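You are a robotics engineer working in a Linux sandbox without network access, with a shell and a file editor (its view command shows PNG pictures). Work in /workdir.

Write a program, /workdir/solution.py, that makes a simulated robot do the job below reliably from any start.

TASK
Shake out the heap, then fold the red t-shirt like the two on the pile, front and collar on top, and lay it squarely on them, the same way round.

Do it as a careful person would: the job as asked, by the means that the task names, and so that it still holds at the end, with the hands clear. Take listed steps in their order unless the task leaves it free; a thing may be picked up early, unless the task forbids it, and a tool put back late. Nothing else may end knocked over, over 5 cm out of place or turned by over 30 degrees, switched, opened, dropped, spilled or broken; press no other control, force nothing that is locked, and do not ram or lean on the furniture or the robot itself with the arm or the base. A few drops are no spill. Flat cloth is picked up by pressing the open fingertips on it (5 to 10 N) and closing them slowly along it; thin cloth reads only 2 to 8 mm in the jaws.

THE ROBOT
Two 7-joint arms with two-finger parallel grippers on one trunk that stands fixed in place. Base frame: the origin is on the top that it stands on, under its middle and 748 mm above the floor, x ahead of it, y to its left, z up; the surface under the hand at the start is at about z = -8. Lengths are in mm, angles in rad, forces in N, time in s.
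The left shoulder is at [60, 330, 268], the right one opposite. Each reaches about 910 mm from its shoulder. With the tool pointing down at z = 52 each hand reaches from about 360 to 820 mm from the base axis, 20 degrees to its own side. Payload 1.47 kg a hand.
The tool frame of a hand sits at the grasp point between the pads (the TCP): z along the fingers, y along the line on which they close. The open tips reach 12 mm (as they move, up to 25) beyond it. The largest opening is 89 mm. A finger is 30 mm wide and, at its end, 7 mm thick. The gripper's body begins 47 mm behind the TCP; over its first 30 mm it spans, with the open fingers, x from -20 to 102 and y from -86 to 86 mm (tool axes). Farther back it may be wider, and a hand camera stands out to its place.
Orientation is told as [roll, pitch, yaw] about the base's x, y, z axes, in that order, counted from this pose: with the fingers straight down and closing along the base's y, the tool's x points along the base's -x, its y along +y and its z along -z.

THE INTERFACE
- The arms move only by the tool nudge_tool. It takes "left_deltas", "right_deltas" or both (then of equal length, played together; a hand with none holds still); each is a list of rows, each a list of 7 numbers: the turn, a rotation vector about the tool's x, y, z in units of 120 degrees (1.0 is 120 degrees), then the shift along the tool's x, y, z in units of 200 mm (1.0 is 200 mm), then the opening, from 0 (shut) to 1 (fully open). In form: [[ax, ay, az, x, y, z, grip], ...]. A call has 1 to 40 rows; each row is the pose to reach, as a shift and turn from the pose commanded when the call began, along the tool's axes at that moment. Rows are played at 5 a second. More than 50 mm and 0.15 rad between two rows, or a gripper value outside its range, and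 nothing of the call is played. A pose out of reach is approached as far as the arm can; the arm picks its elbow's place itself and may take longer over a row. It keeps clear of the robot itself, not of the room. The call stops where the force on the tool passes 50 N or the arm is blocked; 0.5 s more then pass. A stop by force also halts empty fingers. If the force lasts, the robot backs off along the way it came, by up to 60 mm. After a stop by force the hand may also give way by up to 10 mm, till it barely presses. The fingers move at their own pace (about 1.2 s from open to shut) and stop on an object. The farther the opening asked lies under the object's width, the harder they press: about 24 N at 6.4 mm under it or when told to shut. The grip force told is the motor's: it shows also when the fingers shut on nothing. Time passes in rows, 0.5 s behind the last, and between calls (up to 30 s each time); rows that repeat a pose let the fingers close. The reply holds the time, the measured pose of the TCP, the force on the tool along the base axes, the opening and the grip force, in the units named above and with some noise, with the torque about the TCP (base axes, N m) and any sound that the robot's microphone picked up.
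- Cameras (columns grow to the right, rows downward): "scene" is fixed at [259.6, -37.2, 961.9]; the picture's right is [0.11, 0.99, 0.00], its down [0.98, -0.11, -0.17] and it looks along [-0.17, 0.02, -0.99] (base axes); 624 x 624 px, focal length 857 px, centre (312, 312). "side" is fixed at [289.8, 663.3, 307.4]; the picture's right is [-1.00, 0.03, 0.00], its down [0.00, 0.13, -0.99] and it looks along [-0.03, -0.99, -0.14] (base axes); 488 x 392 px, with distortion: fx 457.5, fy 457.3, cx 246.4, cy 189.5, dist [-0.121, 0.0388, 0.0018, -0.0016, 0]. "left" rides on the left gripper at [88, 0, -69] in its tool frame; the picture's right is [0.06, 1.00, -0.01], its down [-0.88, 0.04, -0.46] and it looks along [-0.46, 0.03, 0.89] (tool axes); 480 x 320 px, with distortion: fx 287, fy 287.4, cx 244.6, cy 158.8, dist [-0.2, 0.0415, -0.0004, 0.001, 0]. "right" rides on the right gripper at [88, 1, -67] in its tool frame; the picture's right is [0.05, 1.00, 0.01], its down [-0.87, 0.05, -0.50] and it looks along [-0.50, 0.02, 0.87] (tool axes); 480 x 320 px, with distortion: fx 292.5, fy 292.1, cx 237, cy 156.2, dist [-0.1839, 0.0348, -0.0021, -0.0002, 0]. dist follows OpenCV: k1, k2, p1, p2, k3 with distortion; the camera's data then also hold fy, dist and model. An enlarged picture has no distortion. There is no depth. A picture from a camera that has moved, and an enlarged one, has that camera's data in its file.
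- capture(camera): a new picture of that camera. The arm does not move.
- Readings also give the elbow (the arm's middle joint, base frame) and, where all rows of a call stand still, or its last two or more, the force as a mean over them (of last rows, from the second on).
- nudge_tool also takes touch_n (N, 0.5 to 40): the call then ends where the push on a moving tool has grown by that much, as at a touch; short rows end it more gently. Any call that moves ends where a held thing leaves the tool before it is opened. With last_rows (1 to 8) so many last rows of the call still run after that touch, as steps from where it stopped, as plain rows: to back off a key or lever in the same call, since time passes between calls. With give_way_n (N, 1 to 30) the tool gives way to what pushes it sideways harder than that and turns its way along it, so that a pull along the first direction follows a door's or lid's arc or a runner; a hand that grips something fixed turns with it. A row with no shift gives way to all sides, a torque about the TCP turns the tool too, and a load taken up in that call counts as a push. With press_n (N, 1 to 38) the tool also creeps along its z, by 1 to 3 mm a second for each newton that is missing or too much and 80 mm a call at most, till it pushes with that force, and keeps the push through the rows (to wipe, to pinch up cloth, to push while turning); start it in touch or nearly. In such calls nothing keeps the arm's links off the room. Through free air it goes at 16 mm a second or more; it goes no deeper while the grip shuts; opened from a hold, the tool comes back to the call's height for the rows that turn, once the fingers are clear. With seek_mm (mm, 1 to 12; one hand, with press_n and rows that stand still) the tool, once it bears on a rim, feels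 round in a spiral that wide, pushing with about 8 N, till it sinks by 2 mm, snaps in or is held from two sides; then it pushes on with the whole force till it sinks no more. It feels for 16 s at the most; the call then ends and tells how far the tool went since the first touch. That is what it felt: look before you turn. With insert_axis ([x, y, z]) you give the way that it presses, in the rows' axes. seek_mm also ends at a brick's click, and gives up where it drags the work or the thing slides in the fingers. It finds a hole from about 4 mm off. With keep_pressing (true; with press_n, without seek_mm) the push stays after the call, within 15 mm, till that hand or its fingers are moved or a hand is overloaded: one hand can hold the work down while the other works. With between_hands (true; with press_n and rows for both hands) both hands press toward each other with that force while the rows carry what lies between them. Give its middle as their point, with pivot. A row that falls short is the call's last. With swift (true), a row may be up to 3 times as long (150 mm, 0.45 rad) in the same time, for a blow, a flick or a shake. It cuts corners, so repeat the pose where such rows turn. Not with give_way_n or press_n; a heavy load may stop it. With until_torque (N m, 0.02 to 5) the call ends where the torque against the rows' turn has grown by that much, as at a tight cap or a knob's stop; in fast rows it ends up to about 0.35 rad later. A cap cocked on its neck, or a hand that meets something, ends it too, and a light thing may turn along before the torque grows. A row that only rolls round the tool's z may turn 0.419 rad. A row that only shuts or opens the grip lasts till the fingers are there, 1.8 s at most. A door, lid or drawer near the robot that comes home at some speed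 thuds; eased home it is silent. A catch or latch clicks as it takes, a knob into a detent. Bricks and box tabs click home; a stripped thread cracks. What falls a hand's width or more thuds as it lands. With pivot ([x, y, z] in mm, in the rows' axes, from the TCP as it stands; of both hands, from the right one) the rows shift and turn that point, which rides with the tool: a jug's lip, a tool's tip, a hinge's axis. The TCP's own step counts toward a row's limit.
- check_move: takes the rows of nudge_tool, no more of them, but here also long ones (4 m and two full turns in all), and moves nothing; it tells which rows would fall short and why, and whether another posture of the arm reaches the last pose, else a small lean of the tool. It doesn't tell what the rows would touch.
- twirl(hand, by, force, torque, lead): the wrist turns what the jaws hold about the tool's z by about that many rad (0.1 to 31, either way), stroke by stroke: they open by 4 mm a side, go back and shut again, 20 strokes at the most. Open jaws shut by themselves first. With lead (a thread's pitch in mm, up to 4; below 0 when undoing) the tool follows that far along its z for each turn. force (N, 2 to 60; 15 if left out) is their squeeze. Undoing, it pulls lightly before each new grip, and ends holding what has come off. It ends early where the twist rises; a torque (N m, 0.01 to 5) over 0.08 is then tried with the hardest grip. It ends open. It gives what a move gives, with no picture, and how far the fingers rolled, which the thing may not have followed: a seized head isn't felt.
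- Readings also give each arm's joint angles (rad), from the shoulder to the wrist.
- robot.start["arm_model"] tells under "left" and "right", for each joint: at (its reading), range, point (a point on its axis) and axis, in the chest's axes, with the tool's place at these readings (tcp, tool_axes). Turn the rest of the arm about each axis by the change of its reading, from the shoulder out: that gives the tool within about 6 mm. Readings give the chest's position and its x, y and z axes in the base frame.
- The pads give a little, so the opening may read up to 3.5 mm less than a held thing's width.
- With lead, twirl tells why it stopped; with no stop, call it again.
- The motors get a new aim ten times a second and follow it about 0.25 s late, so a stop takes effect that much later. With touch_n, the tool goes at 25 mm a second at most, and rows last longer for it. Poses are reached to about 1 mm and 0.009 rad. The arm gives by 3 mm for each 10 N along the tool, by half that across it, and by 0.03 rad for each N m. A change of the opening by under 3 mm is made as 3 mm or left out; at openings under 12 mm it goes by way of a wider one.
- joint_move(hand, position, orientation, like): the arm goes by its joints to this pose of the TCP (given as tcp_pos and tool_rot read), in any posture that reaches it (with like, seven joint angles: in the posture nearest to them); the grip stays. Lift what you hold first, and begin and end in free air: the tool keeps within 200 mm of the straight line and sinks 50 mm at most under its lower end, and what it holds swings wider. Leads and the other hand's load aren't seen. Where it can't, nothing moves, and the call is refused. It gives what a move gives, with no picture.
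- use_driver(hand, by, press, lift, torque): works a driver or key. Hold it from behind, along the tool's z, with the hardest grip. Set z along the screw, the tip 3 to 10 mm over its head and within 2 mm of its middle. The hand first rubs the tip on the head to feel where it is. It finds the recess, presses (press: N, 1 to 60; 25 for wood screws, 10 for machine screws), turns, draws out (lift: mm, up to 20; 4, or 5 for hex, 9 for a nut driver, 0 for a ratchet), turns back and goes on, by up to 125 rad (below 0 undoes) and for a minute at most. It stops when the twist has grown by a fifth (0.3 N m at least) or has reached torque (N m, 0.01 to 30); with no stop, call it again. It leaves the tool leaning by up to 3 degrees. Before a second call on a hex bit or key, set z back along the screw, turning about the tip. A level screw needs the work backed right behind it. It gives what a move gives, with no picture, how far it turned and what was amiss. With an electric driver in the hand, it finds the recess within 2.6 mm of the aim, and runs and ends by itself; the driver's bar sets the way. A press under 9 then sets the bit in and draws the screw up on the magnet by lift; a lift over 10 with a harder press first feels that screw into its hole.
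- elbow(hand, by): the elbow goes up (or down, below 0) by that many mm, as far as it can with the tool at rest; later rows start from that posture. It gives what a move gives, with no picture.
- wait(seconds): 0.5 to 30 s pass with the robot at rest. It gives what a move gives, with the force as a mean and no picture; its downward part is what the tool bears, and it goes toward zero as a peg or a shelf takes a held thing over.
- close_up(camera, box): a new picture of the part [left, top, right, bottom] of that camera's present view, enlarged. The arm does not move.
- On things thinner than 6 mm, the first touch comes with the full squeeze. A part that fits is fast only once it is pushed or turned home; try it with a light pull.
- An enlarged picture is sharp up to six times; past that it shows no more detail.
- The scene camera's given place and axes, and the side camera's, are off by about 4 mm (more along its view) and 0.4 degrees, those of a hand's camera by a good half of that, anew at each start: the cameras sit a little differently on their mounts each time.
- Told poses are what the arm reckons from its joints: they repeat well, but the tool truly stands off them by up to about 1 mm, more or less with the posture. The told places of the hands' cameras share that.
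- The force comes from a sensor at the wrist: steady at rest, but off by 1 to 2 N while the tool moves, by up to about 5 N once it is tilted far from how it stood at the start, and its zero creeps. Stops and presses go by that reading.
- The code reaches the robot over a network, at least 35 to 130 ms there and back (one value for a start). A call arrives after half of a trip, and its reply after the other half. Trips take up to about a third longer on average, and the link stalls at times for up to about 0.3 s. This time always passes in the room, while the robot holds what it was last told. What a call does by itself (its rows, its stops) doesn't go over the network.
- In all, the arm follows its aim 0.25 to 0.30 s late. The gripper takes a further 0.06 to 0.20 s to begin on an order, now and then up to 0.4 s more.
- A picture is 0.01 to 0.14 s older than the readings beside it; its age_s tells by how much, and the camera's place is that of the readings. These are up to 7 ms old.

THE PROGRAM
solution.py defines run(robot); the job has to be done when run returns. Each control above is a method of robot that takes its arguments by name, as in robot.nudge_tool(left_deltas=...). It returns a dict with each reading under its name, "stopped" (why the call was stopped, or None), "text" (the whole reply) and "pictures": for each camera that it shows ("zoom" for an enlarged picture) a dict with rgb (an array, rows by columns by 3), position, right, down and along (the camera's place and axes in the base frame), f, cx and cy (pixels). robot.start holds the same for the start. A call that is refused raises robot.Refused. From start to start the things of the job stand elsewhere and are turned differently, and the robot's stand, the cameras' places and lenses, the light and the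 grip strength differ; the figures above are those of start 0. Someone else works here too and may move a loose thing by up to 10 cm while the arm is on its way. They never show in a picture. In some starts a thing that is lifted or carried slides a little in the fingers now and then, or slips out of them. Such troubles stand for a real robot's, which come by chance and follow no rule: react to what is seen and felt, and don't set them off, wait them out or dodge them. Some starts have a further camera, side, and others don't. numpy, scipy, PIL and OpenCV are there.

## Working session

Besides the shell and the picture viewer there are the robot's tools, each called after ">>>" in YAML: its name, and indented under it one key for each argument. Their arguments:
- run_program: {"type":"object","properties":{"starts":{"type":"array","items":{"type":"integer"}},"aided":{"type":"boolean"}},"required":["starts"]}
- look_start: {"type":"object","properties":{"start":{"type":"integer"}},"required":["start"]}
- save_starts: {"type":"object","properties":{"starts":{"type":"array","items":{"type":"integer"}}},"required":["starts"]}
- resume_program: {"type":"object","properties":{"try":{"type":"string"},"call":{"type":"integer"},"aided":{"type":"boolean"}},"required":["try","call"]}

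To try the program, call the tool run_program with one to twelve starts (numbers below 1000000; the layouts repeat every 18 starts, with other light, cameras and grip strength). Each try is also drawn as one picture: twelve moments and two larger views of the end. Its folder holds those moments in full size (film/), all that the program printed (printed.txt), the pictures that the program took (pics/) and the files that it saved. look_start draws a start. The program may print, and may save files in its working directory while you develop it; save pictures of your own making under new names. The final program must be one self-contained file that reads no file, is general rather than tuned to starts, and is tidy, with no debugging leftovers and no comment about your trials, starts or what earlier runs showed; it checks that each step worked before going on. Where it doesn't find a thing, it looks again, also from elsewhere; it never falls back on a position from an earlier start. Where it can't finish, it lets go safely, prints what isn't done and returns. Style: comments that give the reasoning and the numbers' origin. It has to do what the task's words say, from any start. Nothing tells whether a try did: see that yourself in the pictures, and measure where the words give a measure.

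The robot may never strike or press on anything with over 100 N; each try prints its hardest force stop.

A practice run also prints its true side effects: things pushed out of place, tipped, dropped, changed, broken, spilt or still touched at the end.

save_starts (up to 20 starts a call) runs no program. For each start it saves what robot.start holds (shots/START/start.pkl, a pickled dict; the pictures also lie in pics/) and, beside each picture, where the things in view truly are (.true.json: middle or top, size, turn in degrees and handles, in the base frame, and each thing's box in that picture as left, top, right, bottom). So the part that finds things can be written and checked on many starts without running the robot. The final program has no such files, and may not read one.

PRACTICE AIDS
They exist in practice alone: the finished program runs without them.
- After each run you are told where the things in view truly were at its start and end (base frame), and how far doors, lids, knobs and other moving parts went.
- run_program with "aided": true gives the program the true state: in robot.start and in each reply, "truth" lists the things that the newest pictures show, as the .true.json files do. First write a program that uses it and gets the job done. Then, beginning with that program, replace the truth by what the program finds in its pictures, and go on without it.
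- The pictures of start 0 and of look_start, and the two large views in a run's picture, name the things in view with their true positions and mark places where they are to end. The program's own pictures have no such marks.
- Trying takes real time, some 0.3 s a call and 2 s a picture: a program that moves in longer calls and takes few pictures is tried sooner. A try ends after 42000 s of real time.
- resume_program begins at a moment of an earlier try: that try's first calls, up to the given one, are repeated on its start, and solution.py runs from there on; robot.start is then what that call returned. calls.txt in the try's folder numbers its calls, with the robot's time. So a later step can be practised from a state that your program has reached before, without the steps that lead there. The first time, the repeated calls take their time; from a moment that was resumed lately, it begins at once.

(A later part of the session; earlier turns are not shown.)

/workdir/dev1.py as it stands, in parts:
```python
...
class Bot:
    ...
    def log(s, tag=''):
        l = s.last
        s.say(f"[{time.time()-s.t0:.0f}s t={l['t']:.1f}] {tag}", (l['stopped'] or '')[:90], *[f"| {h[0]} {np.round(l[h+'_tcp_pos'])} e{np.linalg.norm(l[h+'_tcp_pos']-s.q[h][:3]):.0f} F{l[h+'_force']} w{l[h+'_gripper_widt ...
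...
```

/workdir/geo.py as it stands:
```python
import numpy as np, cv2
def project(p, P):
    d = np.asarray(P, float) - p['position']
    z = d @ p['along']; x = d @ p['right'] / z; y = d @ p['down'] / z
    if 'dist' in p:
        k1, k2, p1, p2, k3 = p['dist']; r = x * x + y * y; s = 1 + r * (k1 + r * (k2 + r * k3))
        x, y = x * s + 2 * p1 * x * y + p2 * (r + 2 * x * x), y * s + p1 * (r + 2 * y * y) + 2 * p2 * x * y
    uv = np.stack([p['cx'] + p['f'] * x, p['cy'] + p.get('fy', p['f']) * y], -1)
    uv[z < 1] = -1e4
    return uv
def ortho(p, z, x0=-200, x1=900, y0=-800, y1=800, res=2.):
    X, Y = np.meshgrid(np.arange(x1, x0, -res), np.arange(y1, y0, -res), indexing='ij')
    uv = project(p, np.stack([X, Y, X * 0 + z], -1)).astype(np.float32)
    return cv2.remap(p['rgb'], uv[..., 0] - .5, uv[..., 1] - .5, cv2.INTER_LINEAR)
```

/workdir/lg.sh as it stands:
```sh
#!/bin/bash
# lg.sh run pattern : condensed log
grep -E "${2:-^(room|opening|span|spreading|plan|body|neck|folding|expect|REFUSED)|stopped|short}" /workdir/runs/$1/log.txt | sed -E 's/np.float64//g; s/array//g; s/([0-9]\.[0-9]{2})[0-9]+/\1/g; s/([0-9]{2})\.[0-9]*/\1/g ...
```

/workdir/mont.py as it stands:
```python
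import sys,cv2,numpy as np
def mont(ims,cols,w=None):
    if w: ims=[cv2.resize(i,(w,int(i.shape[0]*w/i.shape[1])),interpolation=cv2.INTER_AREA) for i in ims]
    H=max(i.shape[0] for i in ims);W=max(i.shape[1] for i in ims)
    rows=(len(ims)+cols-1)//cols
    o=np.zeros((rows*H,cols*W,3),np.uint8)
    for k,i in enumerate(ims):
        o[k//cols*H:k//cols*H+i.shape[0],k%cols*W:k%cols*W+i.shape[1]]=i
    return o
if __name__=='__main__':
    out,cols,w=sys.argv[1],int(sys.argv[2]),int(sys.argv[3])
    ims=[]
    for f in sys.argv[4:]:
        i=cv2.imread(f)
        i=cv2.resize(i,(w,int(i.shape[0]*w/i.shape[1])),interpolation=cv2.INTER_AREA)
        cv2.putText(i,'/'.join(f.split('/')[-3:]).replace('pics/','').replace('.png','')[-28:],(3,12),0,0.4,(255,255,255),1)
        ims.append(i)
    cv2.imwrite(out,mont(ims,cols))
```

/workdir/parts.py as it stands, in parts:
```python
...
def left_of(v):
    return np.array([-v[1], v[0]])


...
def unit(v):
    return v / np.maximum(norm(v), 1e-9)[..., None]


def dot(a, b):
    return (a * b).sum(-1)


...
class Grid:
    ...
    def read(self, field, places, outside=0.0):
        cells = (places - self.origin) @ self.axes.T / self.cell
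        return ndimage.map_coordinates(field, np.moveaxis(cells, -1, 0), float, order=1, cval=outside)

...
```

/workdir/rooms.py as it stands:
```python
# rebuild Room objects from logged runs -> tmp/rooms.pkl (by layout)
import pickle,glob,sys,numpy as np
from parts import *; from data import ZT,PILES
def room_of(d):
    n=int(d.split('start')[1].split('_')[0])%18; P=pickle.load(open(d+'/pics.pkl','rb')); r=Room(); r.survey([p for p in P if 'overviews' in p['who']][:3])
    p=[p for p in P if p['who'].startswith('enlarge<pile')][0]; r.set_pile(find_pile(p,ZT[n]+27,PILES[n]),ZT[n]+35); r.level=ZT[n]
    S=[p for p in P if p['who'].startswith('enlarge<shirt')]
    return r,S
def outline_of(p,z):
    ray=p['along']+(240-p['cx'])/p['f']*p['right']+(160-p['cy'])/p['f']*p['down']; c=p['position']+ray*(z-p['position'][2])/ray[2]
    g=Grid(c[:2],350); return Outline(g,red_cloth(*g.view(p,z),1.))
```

```bash
cd /workdir && for n in 80 101 82; do echo "=== $n"; ./lg.sh 018_start$n '^(room|opening|span|spreading|plan|body|neck|folding|expect|REFUSED)|stopped|short' 200 | head -34; done
```

```text
=== 80
[25s t=28] touch_bench<get_bearings<work stopped in row 21 left hand: the force on the tool changed by as much as was asked; the commanded | l [430 340 16] F[0.2,-0.2,0.8] w40 el[153 331 551] j7 -2.4
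room -7.79 580 pile [ 288 -212] 173 178 218 23 stacking 8.02 65,-65,0,0,40
body None False False
opening 26 [167,220 ],[1.,0.] 175
plan 24 {'left': [[161,250,-7.79,2.93,0.44,-0.09,42],[455,429,-1.79,2.45,-0.12,0.1,0.0]],'right': [[244,60,-7.79,6.67,-0.14,-0.06,42],[455,10,-1.79,6.19,-0.15,0.01,0.0]]}
span 201
body None False False
opening 42 [187,100 ],[1.,0.] 192
plan 17 {'left': [[206,161,-7.79,0.98,-0.17,-0.25,42],[475,309,-1.79,0.5,-0.13,-0.07,0.0]],'right': [[306,-37,-7.79,6.08,0.0,-0.0,42],[475,-109,-1.79,5.6,0.0,0.0,0.0]]}
[1100s t=135] stretch<shake_out<spread<work stopped in row 5 left hand: the force on the tool changed by as much as was asked; the commanded p | l [285 195 390] F[1.9,-3.5,0.0] w3.7 el[ 18 395 555] j7
span 215
body [511,139],[-0.99,-0.16],269,391,11,[328,344,356,368,375,373,378,381,388,376,366,353,-99] False False
spreading False 906 [350 ,-65],[0.,1.]
plan 800 {'left': [[494,255,-7.79,4.87,-0.0,0.0,34],[472,-47,-1.79,3.14,-0.3,-0.0,0.0]],'right': [[523,22,-7.79,4.87,-0.07,0.44,34],[227,-39,-1.79,3.14,0.0,0.0,0.0]]}
plan 809 {'left': [[494,255,-7.79,1.73,-0.02,0.15,34],[472,-47,-1.79,0.0,-0.3,-0.0,0.0]],'right': [[523,22,-7.79,4.87,-0.07,0.44,34],[227,-39,-1.79,3.14,-0.3,-0.0,0.0]]}
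plan 8171 {'left': [[523,22,-7.79,4.87,0.05,-0.3,34],[227,-39,-1.79,3.14,-0.15,-0.0,0.0]],'right': [[494,255,-7.79,4.87,-0.0,0.0,34],[472,-47,-1.79,3.14,-0.45,-0.0,0.0]]}
plan 8171 {'left': [[523,22,-7.79,1.73,0.05,-0.3,34],[227,-39,-1.79,0.0,0.0,0.0,0.0]],'right': [[494,255,-7.79,4.87,-0.0,0.0,34],[472,-47,-1.79,3.14,-0.45,-0.0,0.0]]}
body [511,139],[-0.99,-0.16],270,391,10,[329,344,356,369,375,373,379,381,386,376,365,352,-99] False False
spreading False 892 [350 ,-65],[0.,1.]
plan 786 {'left': [[494,256,-7.79,4.87,-0.0,0.0,34],[473,-47,-1.79,3.14,-0.3,-0.0,0.0]],'right': [[524,21,-7.79,4.87,-0.07,0.44,33],[226,-39,-1.79,3.14,0.0,0.0,0.0]]}
plan 795 {'left': [[494,256,-7.79,1.73,-0.02,0.15,34],[473,-47,-1.79,0.0,-0.3,-0.0,0.0]],'right': [[524,21,-7.79,4.87,-0.07,0.44,33],[226,-39,-1.79,3.14,-0.3,-0.0,0.0]]}
plan 8095 {'left': [[524,21,-7.79,4.87,0.05,-0.3,33],[226,-39,-1.79,3.14,-0.15,-0.0,0.0]],'right': [[494,256,-7.79,4.87,-0.0,0.0,34],[473,-47,-1.79,3.14,-0.45,-0.0,0.0]]}
plan 8096 {'left': [[524,21,-7.79,1.73,0.05,-0.3,33],[226,-39,-1.79,0.0,0.0,0.0,0.0]],'right': [[494,256,-7.79,4.87,-0.0,0.0,34],[473,-47,-1.79,3.14,-0.45,-0.0,0.0]]}
body [512,139 ],[-0.99,-0.16],270,392,9.84,[327,344,357,369,376,373,378,381,388,376,366,353,-99] False False
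spreading False 862 [350 ,-65],[0.,1.]
plan 756 {'left': [[494,255,-7.79,4.87,-0.0,0.0,34],[473,-46,-1.79,3.14,-0.3,-0.0,0.0]],'right': [[523,21,-7.79,4.87,-0.07,0.44,33],[226,-39,-1.79,3.14,0.0,0.0,0.0]]}
plan 765 {'left': [[494,255,-7.79,1.73,-0.02,0.15,34],[473,-46,-1.79,0.0,-0.3,-0.0,0.0]],'right': [[523,21,-7.79,4.87,-0.07,0.44,33],[226,-39,-1.79,3.14,-0.3,-0.0,0.0]]}
plan 7987 {'left': [[523,21,-7.79,4.87,0.05,-0.3,33],[226,-39,-1.79,3.14,-0.15,-0.0,0.0]],'right': [[494,255,-7.79,4.87,-0.0,0.0,34],[473,-46,-1.79,3.14,-0.45,-0.0,0.0]]}
plan 7988 {'left': [[523,21,-7.79,1.73,0.05,-0.3,33],[226,-39,-1.79,0.0,0.0,0.0,0.0]],'right': [[494,255,-7.79,4.87,-0.0,0.0,34],[473,-46,-1.79,3.14,-0.45,-0.0,0.0]]}
body [511,138],[-0.99,-0.16],270,392,11,[327,344,357,369,375,373,378,381,386,376,366,352,-99] False False
spreading False 842 [350 ,-65],[0.,1.]
plan 736 {'left': [[493,255,-7.79,4.87,-0.0,0.0,34],[473,-46,-1.79,3.14,-0.3,-0.0,0.0]],'right': [[523,21,-7.79,4.87,-0.07,0.44,33],[226,-39,-1.79,3.14,0.0,0.0,0.0]]}
plan 745 {'left': [[493,255,-7.79,1.73,-0.02,0.15,34],[473,-46,-1.79,0.0,-0.3,-0.0,0.0]],'right': [[523,21,-7.79,4.87,-0.07,0.44,33],[226,-39,-1.79,3.14,-0.3,-0.0,0.0]]}
plan 7921 {'left': [[523,21,-7.79,4.87,0.05,-0.3,33],[226,-39,-1.79,3.14,-0.15,-0.0,0.0]],'right': [[493,255,-7.79,4.87,-0.0,0.0,34],[473,-46,-1.79,3.14,-0.45,-0.0,0.0]]}
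=== 101
[22s t=25] touch_bench<get_bearings<work stopped in row 18 left hand: the force on the tool changed by as much as was asked; the commanded | l [431 300 20] F[-0.5,0.4,0.6] w40 el[151 321 551] j7 -2.4
room -4.17 724 pile [265 93] -4.74 178 217 30 stacking 25 59,-59,0,0,40
body None False False
opening 12 [ 539,-215],[-0.98,-0.17] 178
plan 7 {'left': [[301,-105,-4.17,3.71,-0.0,-0.0,42],[221,-59,1.83,3.21,0.0,0.0,0.0]],'right': [[423,-277,-4.17,3.22,-0.15,-0.01,42],[293,-470,1.83,2.72,0.27,-0.12,0.0]]}
[388s t=63] stretch<shake_out<spread<work stopped in row 18 left hand: the force on the tool changed by as much as was asked; the commanded | l [274 -51 390] F[2.3,-2.0,-0.3] w5.9 el[ 67 313 565] j7 1
span 389
body [ 464,-199 ],[-0.98,-0.18],318,271,5.33,[288,280,276,274,270,267,269,264,259,261,260,249,267] False False
spreading False 171 [450 ,-5.76],[-0.,-1.]
plan 13 {'left': [[422,-62,-4.17,1.75,-0.03,0.15,32],[302,-32,1.83,3.14,-0.15,0.0,0.0]],'right': [[485,-339,-4.17,1.75,-0.03,0.15,35],[597,-22,1.83,3.14,-0.3,0.0,0.0]]}
neckline 0.04 -15
body [451,-14],[ 0.02,-1. ],318,442,2.24,[361,389,400,410,424,433,426,435,430,414,400,387,363] True False
folding cost 118
expect 318 442 got [452 -14] [ 0. -1.] 318 441 3.12 82
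plan 1110 {'left': [[604,-31,-4.17,1.57,-0.0,0.0,32],[476,-31,6.83,1.57,-0.5,-0.0,0.0]],'right': [[652,-370,-4.17,4.72,-0.0,0.45,52],[446,-370,6.83,4.72,-0.25,0.45,0.0]]}
plan 1110 {'left': [[604,-31,-4.17,1.57,-0.0,0.0,32],[476,-31,6.83,1.57,-0.5,-0.0,0.0]],'right': [[652,-370,-4.17,1.57,-0.0,0.45,52],[446,-370,6.83,1.57,-0.25,0.3,0.0]]}
plan 1111 {'left': [[604,-31,-4.17,4.72,-0.0,0.15,32],[476,-31,6.83,4.72,-0.25,0.15,0.0]],'right': [[652,-370,-4.17,4.72,-0.0,0.45,52],[446,-370,6.83,4.72,-0.25,0.45,0.0]]}
plan 1112 {'left': [[604,-31,-4.17,4.72,-0.0,0.15,32],[476,-31,6.83,4.72,-0.25,0.15,0.0]],'right': [[652,-370,-4.17,1.57,-0.0,0.45,52],[446,-370,6.83,1.57,-0.25,0.3,0.0]]}
neckline -0.03 -15
body [451,-14],[ 0.02,-1. ],318,441,2.61,[360,389,399,410,423,433,426,434,430,413,400,386,362] True False
folding cost 65
expect 318 441 got [452 -14] [ 0.01 -1. ] 317 441 3.08 82
plan 1065 {'left': [[604,-31,-4.17,1.58,-0.0,0.0,33],[475,-32,6.83,1.58,-0.5,-0.0,0.0]],'right': [[652,-370,-4.17,4.72,-0.0,0.45,52],[448,-371,6.83,4.72,-0.25,0.45,0.0]]}
plan 1065 {'left': [[604,-31,-4.17,1.58,-0.0,0.0,33],[475,-32,6.83,1.58,-0.5,-0.0,0.0]],'right': [[652,-370,-4.17,1.58,-0.0,0.45,52],[448,-371,6.83,1.58,-0.25,0.3,0.0]]}
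plan 1066 {'left': [[604,-31,-4.17,4.72,-0.0,0.15,33],[475,-32,6.83,4.72,-0.25,0.15,0.0]],'right': [[652,-370,-4.17,4.72,-0.0,0.45,52],[448,-371,6.83,4.72,-0.25,0.45,0.0]]}
plan 1066 {'left': [[604,-31,-4.17,4.72,-0.0,0.15,33],[475,-32,6.83,4.72,-0.25,0.15,0.0]],'right': [[652,-370,-4.17,1.58,-0.0,0.45,52],[448,-371,6.83,1.58,-0.25,0.3,0.0]]}
=== 82
[27s t=31] touch_bench<get_bearings<work stopped in row 18 right hand: the force on the tool changed by as much as was asked; the commanded | r [ 430 -340 20] F[-0.1,-0.1,0.6] w39 el[ 149 -335 552] j7
room -3.88 563 pile [152 162] 3.69 178 219 28 stacking 72 59,-59,0,0,40
body None False False
opening 24 [ 482,-270 ],[-1.,0.] 177
plan 19 {'left': [[98,-110,-3.88,0.78,-0.11,-0.11,42],[194,-60,2.12,-0.06,0.15,-0.01,0.0]],'right': [[247,-259,-3.88,3.37,0.29,0.07,42],[194,-479,2.12,2.53,0.37,-0.26,0.0]]}
 check can<approach<pinch<shake_out<spread<work left hand would fall short: row 3 row 3: the arm would meet the other arm; short by 242 mm and 0.0 rad; another posture of the arm reaches the last pose
plan 25 {'left': [[98,-110,-3.88,3.92,-0.11,-0.11,42],[194,-60,2.12,3.08,-0.15,0.01,0.0]],'right': [[247,-259,-3.88,3.37,0.29,0.07,42],[194,-479,2.12,2.53,0.37,-0.26,0.0]]}
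[430s t=86] stretch<shake_out<spread<work stopped in row 18 right hand: the force on the tool changed by as much as was asked; the commanded | l [121 -84 392] F[2.6,-2.2,-0.7] w4.2 el[ 59 304 565] j7 
span 393
body [ 410,-238],[-1. ,-0.05],320,266,7.25,[274,268,266,266,265,263,262,258,258,260,259,251,271] False False
spreading False 343 [502,-92],[-0.98,-0.17]
plan 26 {'left': [[390,-96,-3.88,1.62,-0.0,0.0,32],[453,49,2.12,1.75,0.0,0.0,0.0]],'right': [[409,-381,-3.88,4.76,-0.01,0.3,35],[509,-241,2.12,4.89,-0.32,0.4,0.0]]}
neckline 0.43 -3
body [506,-86 ],[-0.97,-0.25],321,437,2.92,[354,385,399,409,421,430,424,428,424,407,391,378,361] True False
folding cost 2619
spreading False 334 [370 ,38],[-0.,-1.]
plan 272 {'left': [[466,52,-3.88,1.83,-0.08,0.29,32],[221,21,2.12,3.14,-0.45,0.0,0.0]],'right': [[529,-228,-3.88,4.97,-0.11,0.44,34],[518,11,2.12,6.28,-0.3,0.0,0.0]]}
neckline 0.36 -3
body [369,36],[-0.,-1.],320,442,2.41,[363,388,400,412,425,434,428,433,431,417,403,391,362] True False
folding cost 8220
spreading False 443 [199,-18],[ 0.5 ,-0.87]
plan 83 {'left': [[512,23,-3.88,-0.0,-0.3,0.0,33],[340,33,2.12,0.52,0.0,0.0,0.0]],'right': [[225,29,-3.88,3.14,-0.0,0.0,32],[80,-108,2.12,3.67,0.64,0.08,0.0]]}
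neckline 0.21 -12
body [192,-18],[ 0.5 ,-0.87],320,444,3.26,[370,393,404,414,428,436,430,436,432,418,405,393,369] True False
folding cost 171
expect 320 444 got [192 -18] [ 0.49 -0.87] 320 443 3.20 79
plan 50 {'left': [[334,34,-3.88,2.08,-0.0,0.0,34],[226,-26,7.12,2.08,-0.44,-0.25,0.0]],'right': [[538,-243,-3.88,2.08,-0.22,0.39,52],[372,-337,7.12,2.08,-0.07,-0.38,0.0]]}
expect 244 444 got [159 -37] [ 0.48 -0.88] 238 443 2.08 66
plan 10 {'left': [[70,-108,-3.88,2.07,0.0,-0.0,33],[173,-52,7.12,2.07,0.44,0.24,0.0]],'right': [[209,-428,-3.88,2.07,0.22,-0.4,45],[356,-348,7.12,2.07,0.44,-0.28,0.0]]}
expect 244 444 got [155 -39 ] [ 0.56 -0.83] 222 448 17 84
body None False False
opening 16 [ 494,-214],[-0.98,-0.17] 408
plan 15 {'left': [[80,-105,-3.88,1.44,-0.0,-0.0,42],[166,-61,2.12,0.68,0.16,-0.19,0.0]],'right': [[439,-362,-3.88,0.84,-0.1,-0.11,42],[238,-470,2.12,0.08,0.32,-0.22,0.0]]}
 check can<approach<pinch<shake_out<spread<work left hand would fall short: row 3 row 3: the arm would meet the other arm; short by 256 mm and 0.0 rad; another posture of the arm reaches the last pose
```

```bash
cd /workdir && python3 st.py '018_start80,018_start101,018_start82' 200 7 && python3 -c "
import cv2; print(cv2.imread('/workdir/tmp/a.png').shape)"
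```

```text
(800, 1400, 3)
```

View /workdir/tmp/a.png

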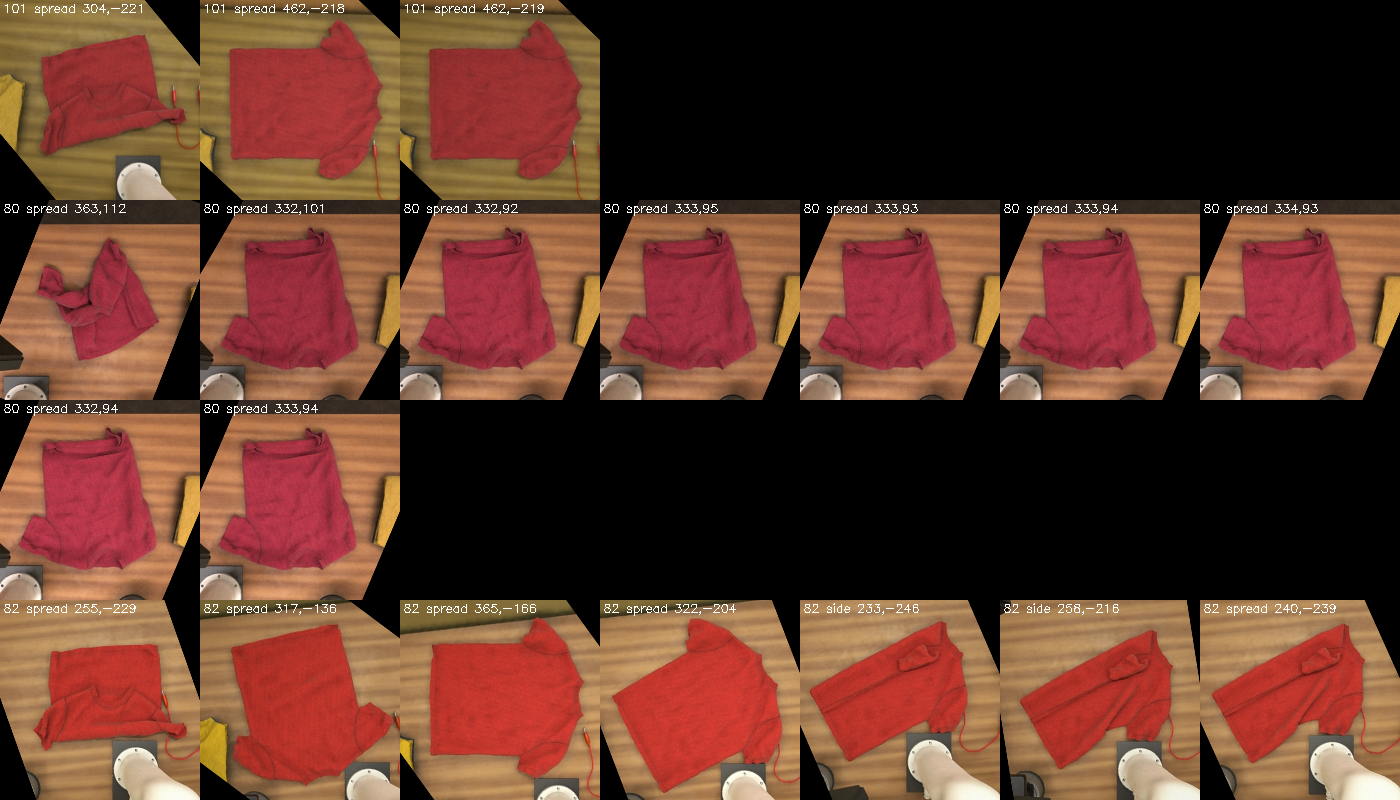

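```bash
cd /workdir && grep -n -A14 '^opening' runs/018_start80/log.txt | head -24 | cut -c1-260; ./lg.sh 016_start62 '^(room|opening|span|spreading|folding)' 200; echo; ./lg.sh 018_start82 '^(room|opening|span|spreading|plan|body|neck|folding|expect|REFUSED)|stopped|short' 260 | tail -n +33 | head; cat an3.py; python3 an3.py 2>&1 | tail -30
```

```text
35:opening 26.35039509413661 (array([167.95, 220.  ]), array([1., 0.])) 175.27694870679366
36-plan 24 {'left': [[161.07, 250.83, -7.79, 2.93, 0.44, -0.09, 42.0], [455.05, 429.04, -1.79, 2.45, -0.12, 0.1, 0.0]], 'right': [[244.57, 60.84, -7.79, 6.67, -0.14, -0.06, 42.0], [455.05, 10.96, -1.79, 6.19, -0.15, 0.01, 0.0]]}
37-   route left [3, 6, 6, 6, 9]
38-[93s t=51.4] swing<reach<approach<pinch<shake_out<spr  | l [246 250 148] F[-0.4, -0.3, 0.4] w88.3 el[-13 355 556] j7 0.1
39-   route right [3, 6, 6, 6, 9]
40-[96s t=54.7] swing<reach<approach<pinch<shake_out<spr  | r [242  20 145] F[0.1, 0.0, 0.0] w88.7 el[  55 -335  566] j7 -2.3
41-   check can<approach<pinch<shake_out<spread<work every row is in reach
42-[97s t=56.4] approach<pinch<shake_out<spread<work  | l [171 249  94] F[0.1, -0.3, 0.2] w42.5 el[-56 375 539] j7 0.2 | r [242  60  92] F[-0.3, -0.2, -0.2] w41.9 el[  85 -273  559] j7 -2.2
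43-   pic 10 spread_left capture<pinch<shake_out<spread<work {'own_corners': [[275.0, 144.0, -6.0], [203.0, 147.0, -6.0], [161.0, 256.0, -7.0], [240.0, 67.0, -7.0]], 'neck': [117.0, 185.0, -3.0], 'lies_open': 0.21, 'top_z': 103.0}
44-drift [-0.  0.]
45-   pic 11 spread_right capture<pinch<shake_out<spread<work {'own_corners': [[275.0, 144.0, -6.0], [203.0, 147.0, -6.0], [161.0, 256.0, -7.0], [240.0, 67.0, -7.0]], 'neck': [117.0, 185.0, -3.0], 'lies_open': 0.21, 'top_z': 103.0}
46-drift [ 0. -0.]
47-[110s t=57.7] pinch<shake_out<spread<work  | l [170 248  23] F[-0.1, -0.3, 1.0] w42.5 el[ 29 339 564] j7 0.1 | r [242  60  23] F[-0.5, -0.9, 2.9] w42.5 el[ 112 -223  541] j7 -2.1
48-[188s t=60.2] pinch<shake_out<spread<work  | l [167 230  23] F[-0.1, -1.6, 7.7] w2.8 el[ 34 336 564] j7 0.1 | r [236  78  23] F[-0.5, -2.0, 9.2] w4.0 el[ 114 -215  537] j7 -2.0
49-[246s t=62.3] follow<shake_out<spread<work  | l [175 238 227] F[0.4, -0.6, -0.3] w2.8 el[-75 389 526] j7 0.4 | r [246  83 224] F[-0.2, 0.3, -0.1] w3.7 el[  41 -338  565] j7 -2.5
--
86:opening 42.74974120912826 (array([187.95, 100.  ]), array([1., 0.])) 192.67382660596178
87-plan 17 {'left': [[206.78, 161.68, -7.79, 0.98, -0.17, -0.25, 42.0], [475.05, 309.04, -1.79, 0.5, -0.13, -0.07, 0.0]], 'right': [[306.63, -37.07, -7.79, 6.08, 0.0, -0.0, 42.0], [475.05, -109.04, -1.79, 5.6, 0.0, 0.0, 0.0]]}
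88-   route left [3, 6, 6, 6, 9]
89-[907s t=120.8] swing<reach<approach<pinch<shake_out<spr  | l [233 131 147] F[-0.3, -0.5, 0.0] w88.3 el[ 10 414 549] j7 -0.9
90-   route right [3, 6, 6, 6, 9]
91-[910s t=124.9] swing<reach<approach<pinch<shake_out<spr  | r [ 307 -117  144] F[0.2, -0.1, 0.1] w88.7 el[  14 -366  560] j7 -2.2
92-   check can<approach<pinch<shake_out<spread<work every row is in reach
93-[912s t=126.5] approach<pinch<shake_out<spread<work  | l [203 155  94] F[0.0, -0.2, 0.1] w42.5 el[  6 420 547] j7 -0.9 | r [307 -37  90] F[0.0, -0.1, 0.2] w41.9 el[  84 -299  563] j7 -2.1
room -7.34 584 pile [ 288 -212] 173 178 217 29 stacking 7.72 69,-69,0,0,46
opening 28 [168,190 ],[1.,0.] 176
span 428
spreading False 174 [162,45],[0.64,0.77]
folding cost 62

plan 15 {'left': [[80,-105,-3.88,1.44,-0.0,-0.0,42],[166,-61,2.12,0.68,0.16,-0.19,0.0]],'right': [[439,-362,-3.88,0.84,-0.1,-0.11,42],[238,-470,2.12,0.08,0.32,-0.22,0.0]]}
 check can<approach<pinch<shake_out<spread<work left hand would fall short: row 3 row 3: the arm would meet the other arm; short by 256 mm and 0.0 rad; another posture of the arm reaches the last pose
plan 24 {'left': [[80,-105,-3.88,1.44,-0.0,-0.0,42],[166,-61,2.12,0.68,0.16,-0.19,0.0]],'right': [[439,-362,-3.88,3.98,-0.2,-0.22,42],[238,-470,2.12,3.22,0.17,-0.24,0.0]]}
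 check can<approach<pinch<shake_out<spread<work left hand would fall short: row 3,4,5 row 3: the arm would meet the other arm; short by 258 mm and 0.0 rad; another posture of the arm reaches the last pose
plan 148 {'left': [[80,-105,-3.88,4.58,-0.02,-0.15,42],[166,-61,2.12,3.83,0.04,-0.29,0.0]],'right': [[439,-362,-3.88,0.84,-0.1,-0.11,42],[238,-470,2.12,0.08,0.32,-0.22,0.0]]}
[2919s t=446] stretch<shake_out<spread<work stopped in row 15 left hand: the force on the tool changed by as much as was asked; the commanded | l [136 -81 402] F[2.2,-2.7,-0.6] w3.0 el[ 78 274 560] j7 2.8 | r [ 499 -353 402] F[-2.6,2.4,0.1] w3.4 el[ 61 -326 56
span 445
[3122s t=467] swing<reach<look<shirt<see<spread<work stopped left hand: the force on the tool passed its limit at 60 N the readings are from after the | l [397 398 339] F[-0.1,-1.1,0.1] w88 el[ -8 315 557] j7 0.5
import pickle,glob,re,sys,numpy as np
from rooms import *
np.set_printoptions(precision=2,suppress=True,linewidth=220)
for d in sorted(sum((glob.glob(f'runs/{g}') for g in sys.argv[1].split(',')),[])):
    P=pickle.load(open(d+'/pics.pkl','rb')); L=open(d+'/log.txt').read().split('\n')
    R=[l for l in L if l.startswith('room')][0]; t=R.replace('[',' ').replace(']',' ').split(); mid=np.array([float(t[4]),float(t[5])]); top=float(t[9]); sweep=R.split(',')[-1]
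    for i,l in enumerate(L):
        if l.startswith('plan'): plan=eval(l[l.index('{'):])
        m=re.match(r'   pic (\d+) (\w+) (\S+)',l)
        if m:
            p=P[int(m[1])]
            if m[3].startswith('enlarge<pile'): pp=p
            if m[2]=='hang_left': hl=[x for x in L[i-8:i] if '| l' in x and '| r' in x][-1]; tcp=np.array([x.split() for x in re.findall(r'\| [lr] \[([^\]]*)\]',hl)],float); w=re.findall(r' w([\d.]+)',hl)
            if m[2]=='hang_right': hp=p
            if m[2].startswith('final') and m[3].startswith('enlarge<shirt'):
                pile=find_pile(pp,top-8,mid); o=outline_of(p,top+10); b=folded_body(o,pile.up); A=np.array([pile.up,pile.across]).T
                rel=np.array([plan[h][1] for h in HANDS]); pin=np.array([plan[h][0] for h in HANDS]); end=((rel[:,:2]-pile.hem)@A).mean(0)
                neck=np.array(hp['truth']['red t-shirt']['neck']); nf=np.array(p['truth']['red t-shirt']['neck'])
                side=lambda q:dot(q[:,4:6],heading(q[:,3]))*np.sign(dot(heading(rel[:,3]),pile.across))
                print(d[5:8],d.split('start')[1].rjust(3),'lean',-(rel[:,4:6]@pile.up),'dside',side(rel)-side(pin),'sw',sweep[:-1],'w',*w,f"H {tcp[:,2].mean()-22-neck[2]:.0f} end {end[0]:.0f} fold beyond {end[0]-dot(b.hem-pile.hem,pile.up):.0f} top {(o.edge@pile.up).max()-(pile.outline.edge@pile.up).max():.0f} lat hem {dot(b.hem-pile.hem,pile.across):.0f} sh {dot(b.at(190.)-pile.hem,pile.across):.0f} neck hang {dot(neck[:2]-pile.hem,pile.across):.0f} fin {dot(nf[:2]-pile.hem,pile.across):.0f} top-true {top-pp['truth']['folded yellow t-shirt']['top_z']:.0f}")
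Traceback (most recent call last):
  File "/workdir/an3.py", line 4, in <module>
    for d in sorted(sum((glob.glob(f'runs/{g}') for g in sys.argv[1].split(',')),[])):
                                                         ~~~~~~~~^^^
IndexError: list index out of range
```

```bash
cd /workdir && sed -n 50,62p runs/018_start80/log.txt | cut -c1-260; echo; tail -22 runs/018_start82/log.txt | cut -c1-230;  OMP_NUM_THREADS=1 python3 an3.py '018_*' 2>&1 | tail -30
```

```text
[265s t=63.2] follow<shake_out<spread<work  | l [175 238 227] F[-0.2, -0.8, -0.3] w2.8 el[-75 389 527] j7 0.4
[295s t=64.5] follow<shake_out<spread<work  | l [201 256 390] F[0.0, -0.1, 0.0] w2.8 el[-56 377 538] j7 0.3 | r [271 102 388] F[-0.2, 0.4, -0.1] w3.7 el[  48 -331  565] j7 -2.5
[329s t=66.1] stretch<shake_out<spread<work  | l [192 277 390] F[-0.1, -0.4, 0.0] w2.8 el[-74 388 528] j7 0.2 | r [281  84 387] F[-0.2, 0.1, -0.3] w3.7 el[  44 -336  565] j7 -2.5
[345s t=66.9] stretch<shake_out<spread<work  | l [196 270 390] F[-0.2, -0.1, 0.0] w2.8 el[-69 385 530] j7 0.2 | r [277  92 387] F[-0.2, 0.2, -0.2] w3.7 el[  47 -332  565] j7 -2.5
span 201.06437865445338
[383s t=68.7] shake<shake_out<spread<work  | l [196 270 390] F[-0.2, -0.4, 0.1] w2.8 el[-69 386 530] j7 0.2 | r [277  91 388] F[-0.1, -0.3, -0.2] w3.7 el[  46 -332  565] j7 -2.5
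[438s t=71.2] follow<travel<lay<shake_out<spread<work  | l [147 229 413] F[0.2, -0.3, 0.0] w2.8 el[-82 387 523] j7 0.3 | r [221  49 412] F[0.1, 0.1, 0.2] w3.7 el[  13 -369  559] j7 -2.4
[459s t=72.0] follow<travel<lay<shake_out<spread<work  | l [147 230 413] F[0.1, -0.5, 0.1] w2.8 el[-82 387 523] j7 0.3
[481s t=73.0] follow<travel<lay<shake_out<spread<work  | l [123 209 425] F[-0.1, -0.1, -0.1] w2.8 el[-85 391 521] j7 0.4 | r [194  28 423] F[0.2, 0.2, -0.4] w3.7 el[   3 -388  554] j7 -2.3
[503s t=73.9] follow<travel<lay<shake_out<spread<work  | l [123 209 425] F[-0.3, -0.5, -0.1] w2.8 el[-85 391 521] j7 0.4
[527s t=74.9] follow<travel<lay<shake_out<spread<work  | l [ 98 189 438] F[-0.3, -0.5, 0.1] w2.8 el[-88 389 520] j7 0.5 | r [166   7 436] F[-0.4, -0.3, -0.5] w3.7 el[ -10 -405  547] j7 -2.3
[548s t=75.8] follow<travel<lay<shake_out<spread<work  | l [ 98 189 438] F[0.0, -0.2, -0.1] w2.8 el[-87 389 520] j7 0.5
[571s t=76.8] follow<travel<lay<shake_out<spread<work  | l [ 74 169 448] F[-0.1, 0.0, -0.5] w2.8 el[-90 386 519] j7 0.5 | r [138 -14 447] F[0.0, 0.1, 0.0] w3.7 el[ -20 -418  541] j7 -2.2

drift [ 0. -0.]
[2776s t=436.6] pinch<shake_out<spread<work  | l [  80 -108   26] F[-0.5, -0.5, 0.3] w41.4 el[ 76 182 526] j7 3.0 | r [ 438 -364   25] F[0.2, 0.1, 2.0] w42.6 el[ 144 -341  554] j7 1.9
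[2821s t=439.6] pinch<shake_out<spread<work  | l [  99 -112   24] F[-0.3, 0.5, 7.7] w4.6 el[ 81 179 524] j7 3.0 | r [ 425 -352   26] F[-0.2, -0.4, 6.8] w4.2 el[ 134 -337  556] j7 1.9
[2866s t=442.7] follow<shake_out<spread<work  | l [163 -97 400] F[-0.2, -0.9, -0.8] w2.7 el[117 227 541] j7 2.7 | r [ 477 -338  401] F[-0.1, 0.1, -0.2] w3.4 el[  37 -320  565] j7 2.2
[2919s t=446.4] stretch<shake_out<spread<work stopped in row 15 (left hand): the force on the tool changed by as much as was asked; the commanded  | l [136 -81 402] F[2.2, -2.7, -0.6] w3.0 el[ 78 274 560] j7 2.8 | r [ 499 -353  40
[2934s t=447.3] stretch<shake_out<spread<work  | l [142 -85 402] F[0.7, -1.6, -0.5] w2.7 el[ 83 265 558] j7 2.8 | r [ 493 -350  402] F[-1.2, 1.0, -0.2] w3.4 el[  54 -324  566] j7 2.2
span 445.7263961388364
[2971s t=449.1] shake<shake_out<spread<work  | l [142 -85 402] F[0.6, -1.4, -0.7] w2.7 el[ 83 265 558] j7 2.8 | r [ 493 -349  402] F[-1.2, 1.3, 0.5] w3.4 el[  51 -324  566] j7 2.2
[3015s t=452.4] follow<travel<lay<shake_out<spread<work  | l [478  20 355] F[0.3, -1.2, -0.2] w2.7 el[ 46 388 560] j7 1.4 | r [ 563 -435  360] F[-0.2, 1.0, 0.2] w3.4 el[  99 -344  563] j7 2.6
[3083s t=456.7] follow<lay<shake_out<spread<work  | l [180 -44  28] F[0.8, -2.4, 2.4] w3.0 el[ 91 227 546] j7 2.2 | r [ 265 -487   30] F[1.2, 1.8, 3.7] w3.4 el[  86 -356  563] j7 2.3
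[3114s t=459.2] release<lay<shake_out<spread<work  | l [134 -52  81] F[-0.4, -0.2, -0.3] w42.2 el[ 70 266 559] j7 2.3 | r [ 220 -496   89] F[0.7, -0.1, 0.4] w41.4 el[   9 -308  561] j7 2.3
[3115s t=460.5] withdraw<release<lay<shake_out<spread<wo  | l [135 -52 192] F[-0.6, -0.5, 0.2] w42.2 el[ 56 326 566] j7 2.2 | r [ 220 -495  198] F[0.3, -0.1, 0.3] w41.4 el[ -40 -268  542] j7 2.3
[3117s t=462.1] open_wide<look<shirt<see<spread<work  | l [137 -51 179] F[-0.4, -0.3, 0.1] w88.5 el[ 57 321 566] j7 2.2 | r [ 219 -492  192] F[0.5, 0.0, 0.6] w88.9 el[ -40 -267  541] j7 2.3
   route right [5, 8, 9, 12, 325]
[3119s t=465.0] swing<reach<look<shirt<see<spread<work  | r [ 306 -152  548] F[0.3, 0.3, 0.3] w88.9 el[  40 -356  564] j7 1.8
   route left [6, 6, 6, 9, 9]
[3122s t=467.7] swing<reach<look<shirt<see<spread<work stopped (left hand): the force on the tool passed its limit at 60 N (the readings are from after the | l [397 398 339] F[-0.1, -1.1, 0.1] w88.5 el[ -8 315 557] j7 0.5
[3123s t=469.2] let_go<work  | l [397 397 398] F[-1.0, -3.0, -1.7] w88.5 el[  1 317 559] j7 0.5 | r [ 306 -152  608] F[0.2, 0.3, 0.2] w88.9 el[  66 -312  565] j7 1.7
[3125s t=470.3] withdraw<let_go<work  | l [317 397 398] F[-0.3, -0.4, 0.0] w88.5 el[-70 303 534] j7 0.4 | r [ 307 -192  607] F[0.2, 0.3, 0.1] w88.9 el[  47 -343  565] j7 1.7
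[3126s t=471.9] let_go  | l [317 398 458] F[-0.5, -0.4, -0.3] w88.5 el[-48 307 544] j7 0.4 | r [ 306 -192  667] F[0.3, 0.4, 0.2] w88.9 el[  99 -256  554] j7 1.4
[3127s t=473.2] withdraw<let_go  | l [317 397 458] F[-0.5, -0.4, -0.2] w88.5 el[-48 307 544] j7 0.4 | r [ 307 -272  668] F[0.4, 0.4, 0.2] w88.9 el[  54 -334  566] j7 1.3
END 3127.379022836685
018 102 lean [-0.25  0.5 ] dside [-0.15 -0.  ] sw  40 w 6.8 5.7 H 186 end 30 fold beyond 39 top -8 lat hem 0 sh 5 neck hang -5 fin 3 top-true -5
018 104 lean [-0.25  0.25] dside [-0.3  -0.15] sw  40 w 7.3 7.7 H 182 end 30 fold beyond 59 top -27 lat hem 4 sh 11 neck hang -11 fin -5 top-true -9
018 104 lean [-0.24  0.25] dside [-0.3  -0.15] sw  40 w 7.9 7.3 H 171 end 30 fold beyond 52 top -21 lat hem -3 sh -0 neck hang -29 fin -21 top-true -9
018 237 lean [-0.25  0.25] dside [-0.3 -0.3] sw  40 w 7.2 7.2 H 188 end 30 fold beyond 50 top -10 lat hem 7 sh 3 neck hang 0 fin 9 top-true -8
018  72 lean [-0.5  0.5] dside [-0.6  -0.15] sw  40 w 6.8 6.5 H 198 end 30 fold beyond 39 top 11 lat hem 9 sh 12 neck hang 2 fin 20 top-true -10
018  73 lean [0.25 0.25] dside [ 0.01 -0.  ] sw  40 w 6.2 5.5 H 206 end 30 fold beyond 34 top 14 lat hem 7 sh 12 neck hang 3 fin 5 top-true -4
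018  73 lean [0.25 0.25] dside [ 0.   -0.01] sw  40 w 6.2 6.6 H 209 end 30 fold beyond 38 top 15 lat hem 0 sh 1 neck hang 41 fin 32 top-true -4
018  74 lean [0.25 0.  ] dside [ 0.3  -0.45] sw  30 w 7.2 6.5 H 186 end 30 fold beyond 33 top 4 lat hem 7 sh -17 neck hang -39 fin -39 top-true -5
018  94 lean [ 0. -0.] dside [-0.3  -0.15] sw  40 w 8.0 7.1 H 190 end 30 fold beyond 53 top -17 lat hem 3 sh 5 neck hang -9 fin -13 top-true -12
018  96 lean [ 0.25 -0.  ] dside [0.3 0.3] sw  40 w 6.4 6.4 H 203 end 30 fold beyond 41 top 3 lat hem -5 sh -7 neck hang -18 fin -27 top-true -8
018  97 lean [-0.25 -0.  ] dside [ 0.6 -0.3] sw  20 w 7.9 6.8 H 194 end 30 fold beyond 46 top -1 lat hem -3 sh 21 neck hang 6 fin 19 top-true -3
```

```bash
cd /workdir && OMP_NUM_THREADS=1 python3 fin.py '018_*' 260 6 final
```

```text
(no output)
```

View /workdir/tmp/a.png

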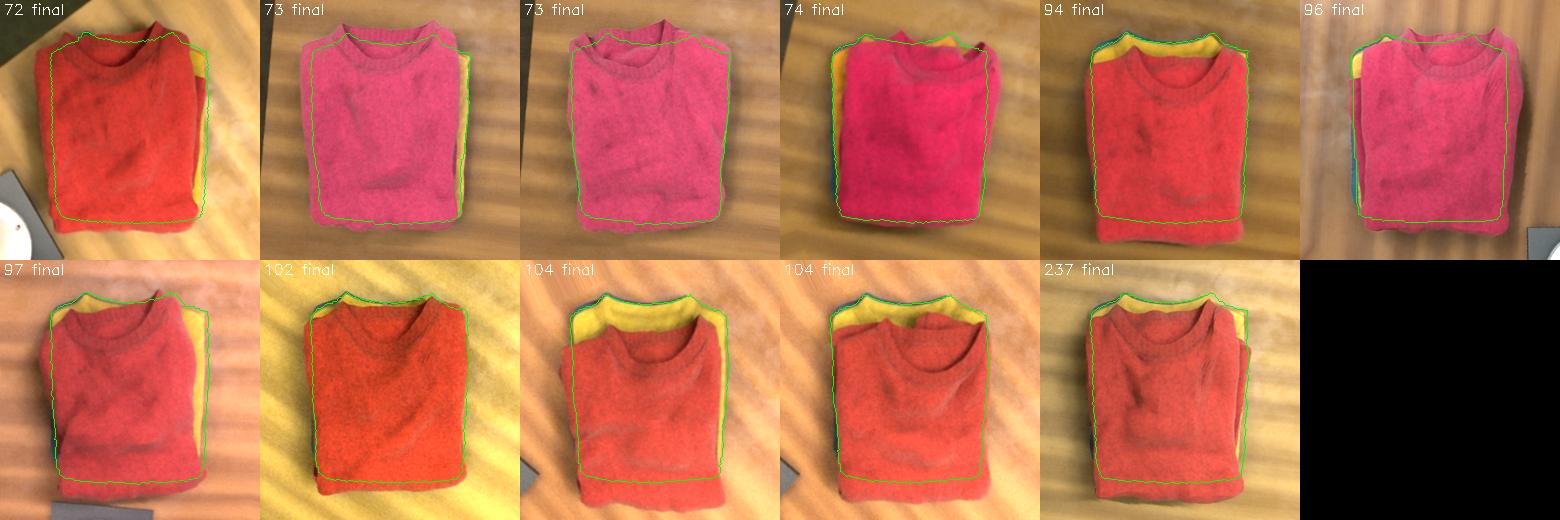

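```bash
cd /workdir && cat rooms.py && cat > an4.py <<'E'
# neck offset from the body's axis by stage
import pickle,glob,re,sys,numpy as np
from rooms import *
for d in sorted(sum((glob.glob(f'runs/{g}') for g in sys.argv[1].split(',')),[])):
    L=open(d+'/log.txt').read().split('\n'); out=[]
    for l in L:
        m=re.match(r'   pic (\d+) (\w+) (\S+) (.*)',l)
        if m and m[4]!='{}': tr=eval(m[4]); tg=m[2].split('_')[0]
        if l.startswith('expect'):
            t=[float(x) for x in l.replace('[',' ').replace(']',' ').split() if x not in('expect','got')]
            hem=np.array(t[2:4]); up=unit(np.array(t[4:6])); n=np.array(tr['neck'][:2])-hem
            out.append(f"{tg[:3]} w{t[6]:.0f} l{t[7]:.0f} n({dot(n,left_of(up)):.0f},{dot(n,up)-t[7]:.0f}) h{tr['top_z']:.0f}")
    if out: print(d[5:8],d.split('start')[1].rjust(3),' | '.join(out))
E
python3 an4.py '017_*,018_*'; python3 mont.py tmp/a.png 3 480 shots/10/pics/*scene.png shots/10/pics/*side.png shots/10/pics/*left.png; python3 - <<'E'
import pickle,cv2,numpy as np
from mont import mont
P=pickle.load(open('/workdir/runs/018_start82/pics.pkl','rb'))
a=cv2.imread('/workdir/tmp/a.png')
ims=[np.ascontiguousarray(p['rgb'][...,::-1]) for p in P[2:4]]+[cv2.imread(__import__('glob').glob('/workdir/shots/10/pics/*side.png')[0])[:320,:480]]
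cv2.imwrite('/workdir/tmp/a.png',np.hstack(ims))
E
```

```text
# rebuild Room objects from logged runs -> tmp/rooms.pkl (by layout)
import pickle,glob,sys,numpy as np
from parts import *; from data import ZT,PILES
def room_of(d):
    n=int(d.split('start')[1].split('_')[0])%18; P=pickle.load(open(d+'/pics.pkl','rb')); r=Room(); r.survey([p for p in P if 'overviews' in p['who']][:3])
    p=[p for p in P if p['who'].startswith('enlarge<pile')][0]; r.set_pile(find_pile(p,ZT[n]+27,PILES[n]),ZT[n]+35); r.level=ZT[n]
    S=[p for p in P if p['who'].startswith('enlarge<shirt')]
    return r,S
def outline_of(p,z):
    ray=p['along']+(240-p['cx'])/p['f']*p['right']+(160-p['cy'])/p['f']*p['down']; c=p['position']+ray*(z-p['position'][2])/ray[2]
    g=Grid(c[:2],350); return Outline(g,red_cloth(*g.view(p,z),1.))
017 219 sid w318 l440 n(-0,-13) h29 | sid w239 l438 n(41,-9) h50 | str w163 l434 n(-2,-7) h35 | pac w170 l224 n(-4,-35) h36
017  76 sid w323 l440 n(13,-14) h23 | sid w238 l442 n(57,-15) h40 | str w168 l438 n(20,-14) h38 | pac w171 l232 n(17,-51) h34
017  77 sid w321 l428 n(12,-16) h28 | sid w243 l432 n(52,-15) h31 | str w154 l434 n(12,-15) h47 | pac w150 l240 n(19,-68) h47
017  78 sid w323 l438 n(3,-14) h34 | sid w233 l432 n(46,-16) h36 | str w168 l430 n(19,-19) h40
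017  79 sid w323 l442 n(2,-11) h30 | sid w235 l442 n(43,-11) h38 | str w158 l434 n(8,-9) h37 | pac w162 l232 n(5,-52) h39
017  81 sid w323 l440 n(-1,-13) h34 | sid w243 l440 n(35,-11) h37 | str w162 l438 n(2,-10) h34 | pac w173 l222 n(-2,-29) h36
017  83 sid w314 l424 n(15,-11) h26 | sid w230 l422 n(60,-11) h24 | str w164 l418 n(29,-11) h29 | pac w170 l222 n(25,-25) h47
017  84 sid w322 l438 n(6,-11) h22 | sid w229 l438 n(48,-9) h26 | str w167 l428 n(7,-6) h32 | pac w169 l224 n(6,-42) h34
017  86 sid w325 l432 n(6,-11) h24 | sid w238 l438 n(49,-11) h29 | str w154 l434 n(4,-9) h39 | pac w165 l220 n(8,-36) h34
017  87 sid w320 l434 n(11,-13) h24 | sid w235 l434 n(52,-13) h30 | str w156 l428 n(21,-13) h43 | pac w158 l218 n(19,-27) h40
017  88 sid w324 l440 n(11,-15) h31 | sid w240 l442 n(46,-14) h37 | str w166 l436 n(9,-13) h36 | pac w177 l242 n(3,-70) h40
017  89 sid w325 l438 n(5,-13) h24 | sid w239 l438 n(49,-11) h32 | str w159 l434 n(14,-10) h33 | pac w164 l222 n(15,-29) h32
018 101 sid w318 l442 n(0,-17) h25 | sid w318 l442 n(-3,-17) h25
018 102 sid w324 l444 n(4,-14) h22 | sid w244 l442 n(51,-15) h33 | str w167 l438 n(7,-12) h30 | pac w172 l226 n(7,-33) h30
018 104 sid w323 l438 n(11,-24) h27 | sid w232 l440 n(53,-23) h36 | str w171 l434 n(13,-19) h28 | pac w172 l220 n(20,-34) h31 | sid w312 l438 n(24,-23) h21 | sid w235 l440 n(58,-23) h34 | str w167 l440 n(24,-22) h31 | pac w171 l236 n(26,-61) h36
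018 237 sid w319 l438 n(3,-18) h32 | sid w243 l438 n(39,-17) h53 | str w165 l438 n(-2,-15) h42 | pac w170 l216 n(2,-25) h39
018  72 sid w322 l442 n(3,-13) h21 | sid w245 l444 n(39,-12) h42 | str w164 l434 n(-1,-6) h35 | pac w165 l212 n(2,-6) h36
018  73 sid w327 l442 n(10,-12) h33 | sid w245 l438 n(46,-8) h39 | str w164 l438 n(6,-9) h49 | pac w165 l222 n(12,-12) h48 | sid w310 l430 n(-33,-3) h34 | sid w244 l434 n(-5,-6) h34 | str w161 l434 n(-48,-8) h35 | pac w160 l216 n(-44,-8) h48
018  74 sid w327 l432 n(10,-11) h22 | sid w243 l434 n(58,-11) h27 | str w163 l432 n(18,-13) h29 | pac w167 l224 n(16,-27) h31
018  82 sid w321 l444 n(3,-13) h26 | sid w238 l444 n(49,-14) h40 | sid w222 l448 n(8,-18) h40
018  94 sid w320 l438 n(6,-15) h24 | sid w240 l436 n(49,-12) h35 | str w167 l434 n(16,-12) h54 | pac w171 l214 n(16,-19) h37 | sid w315 l434 n(10,-11) h25 | sid w242 l436 n(42,-11) h26
018  96 sid w317 l442 n(6,-14) h28 | sid w233 l436 n(45,-6) h35 | str w169 l434 n(16,-7) h55 | pac w171 l216 n(15,-10) h41
018  97 sid w321 l428 n(8,-10) h25 | sid w241 l430 n(43,-9) h30 | str w166 l436 n(4,-9) h35 | pac w167 l212 n(7,-15) h36
```

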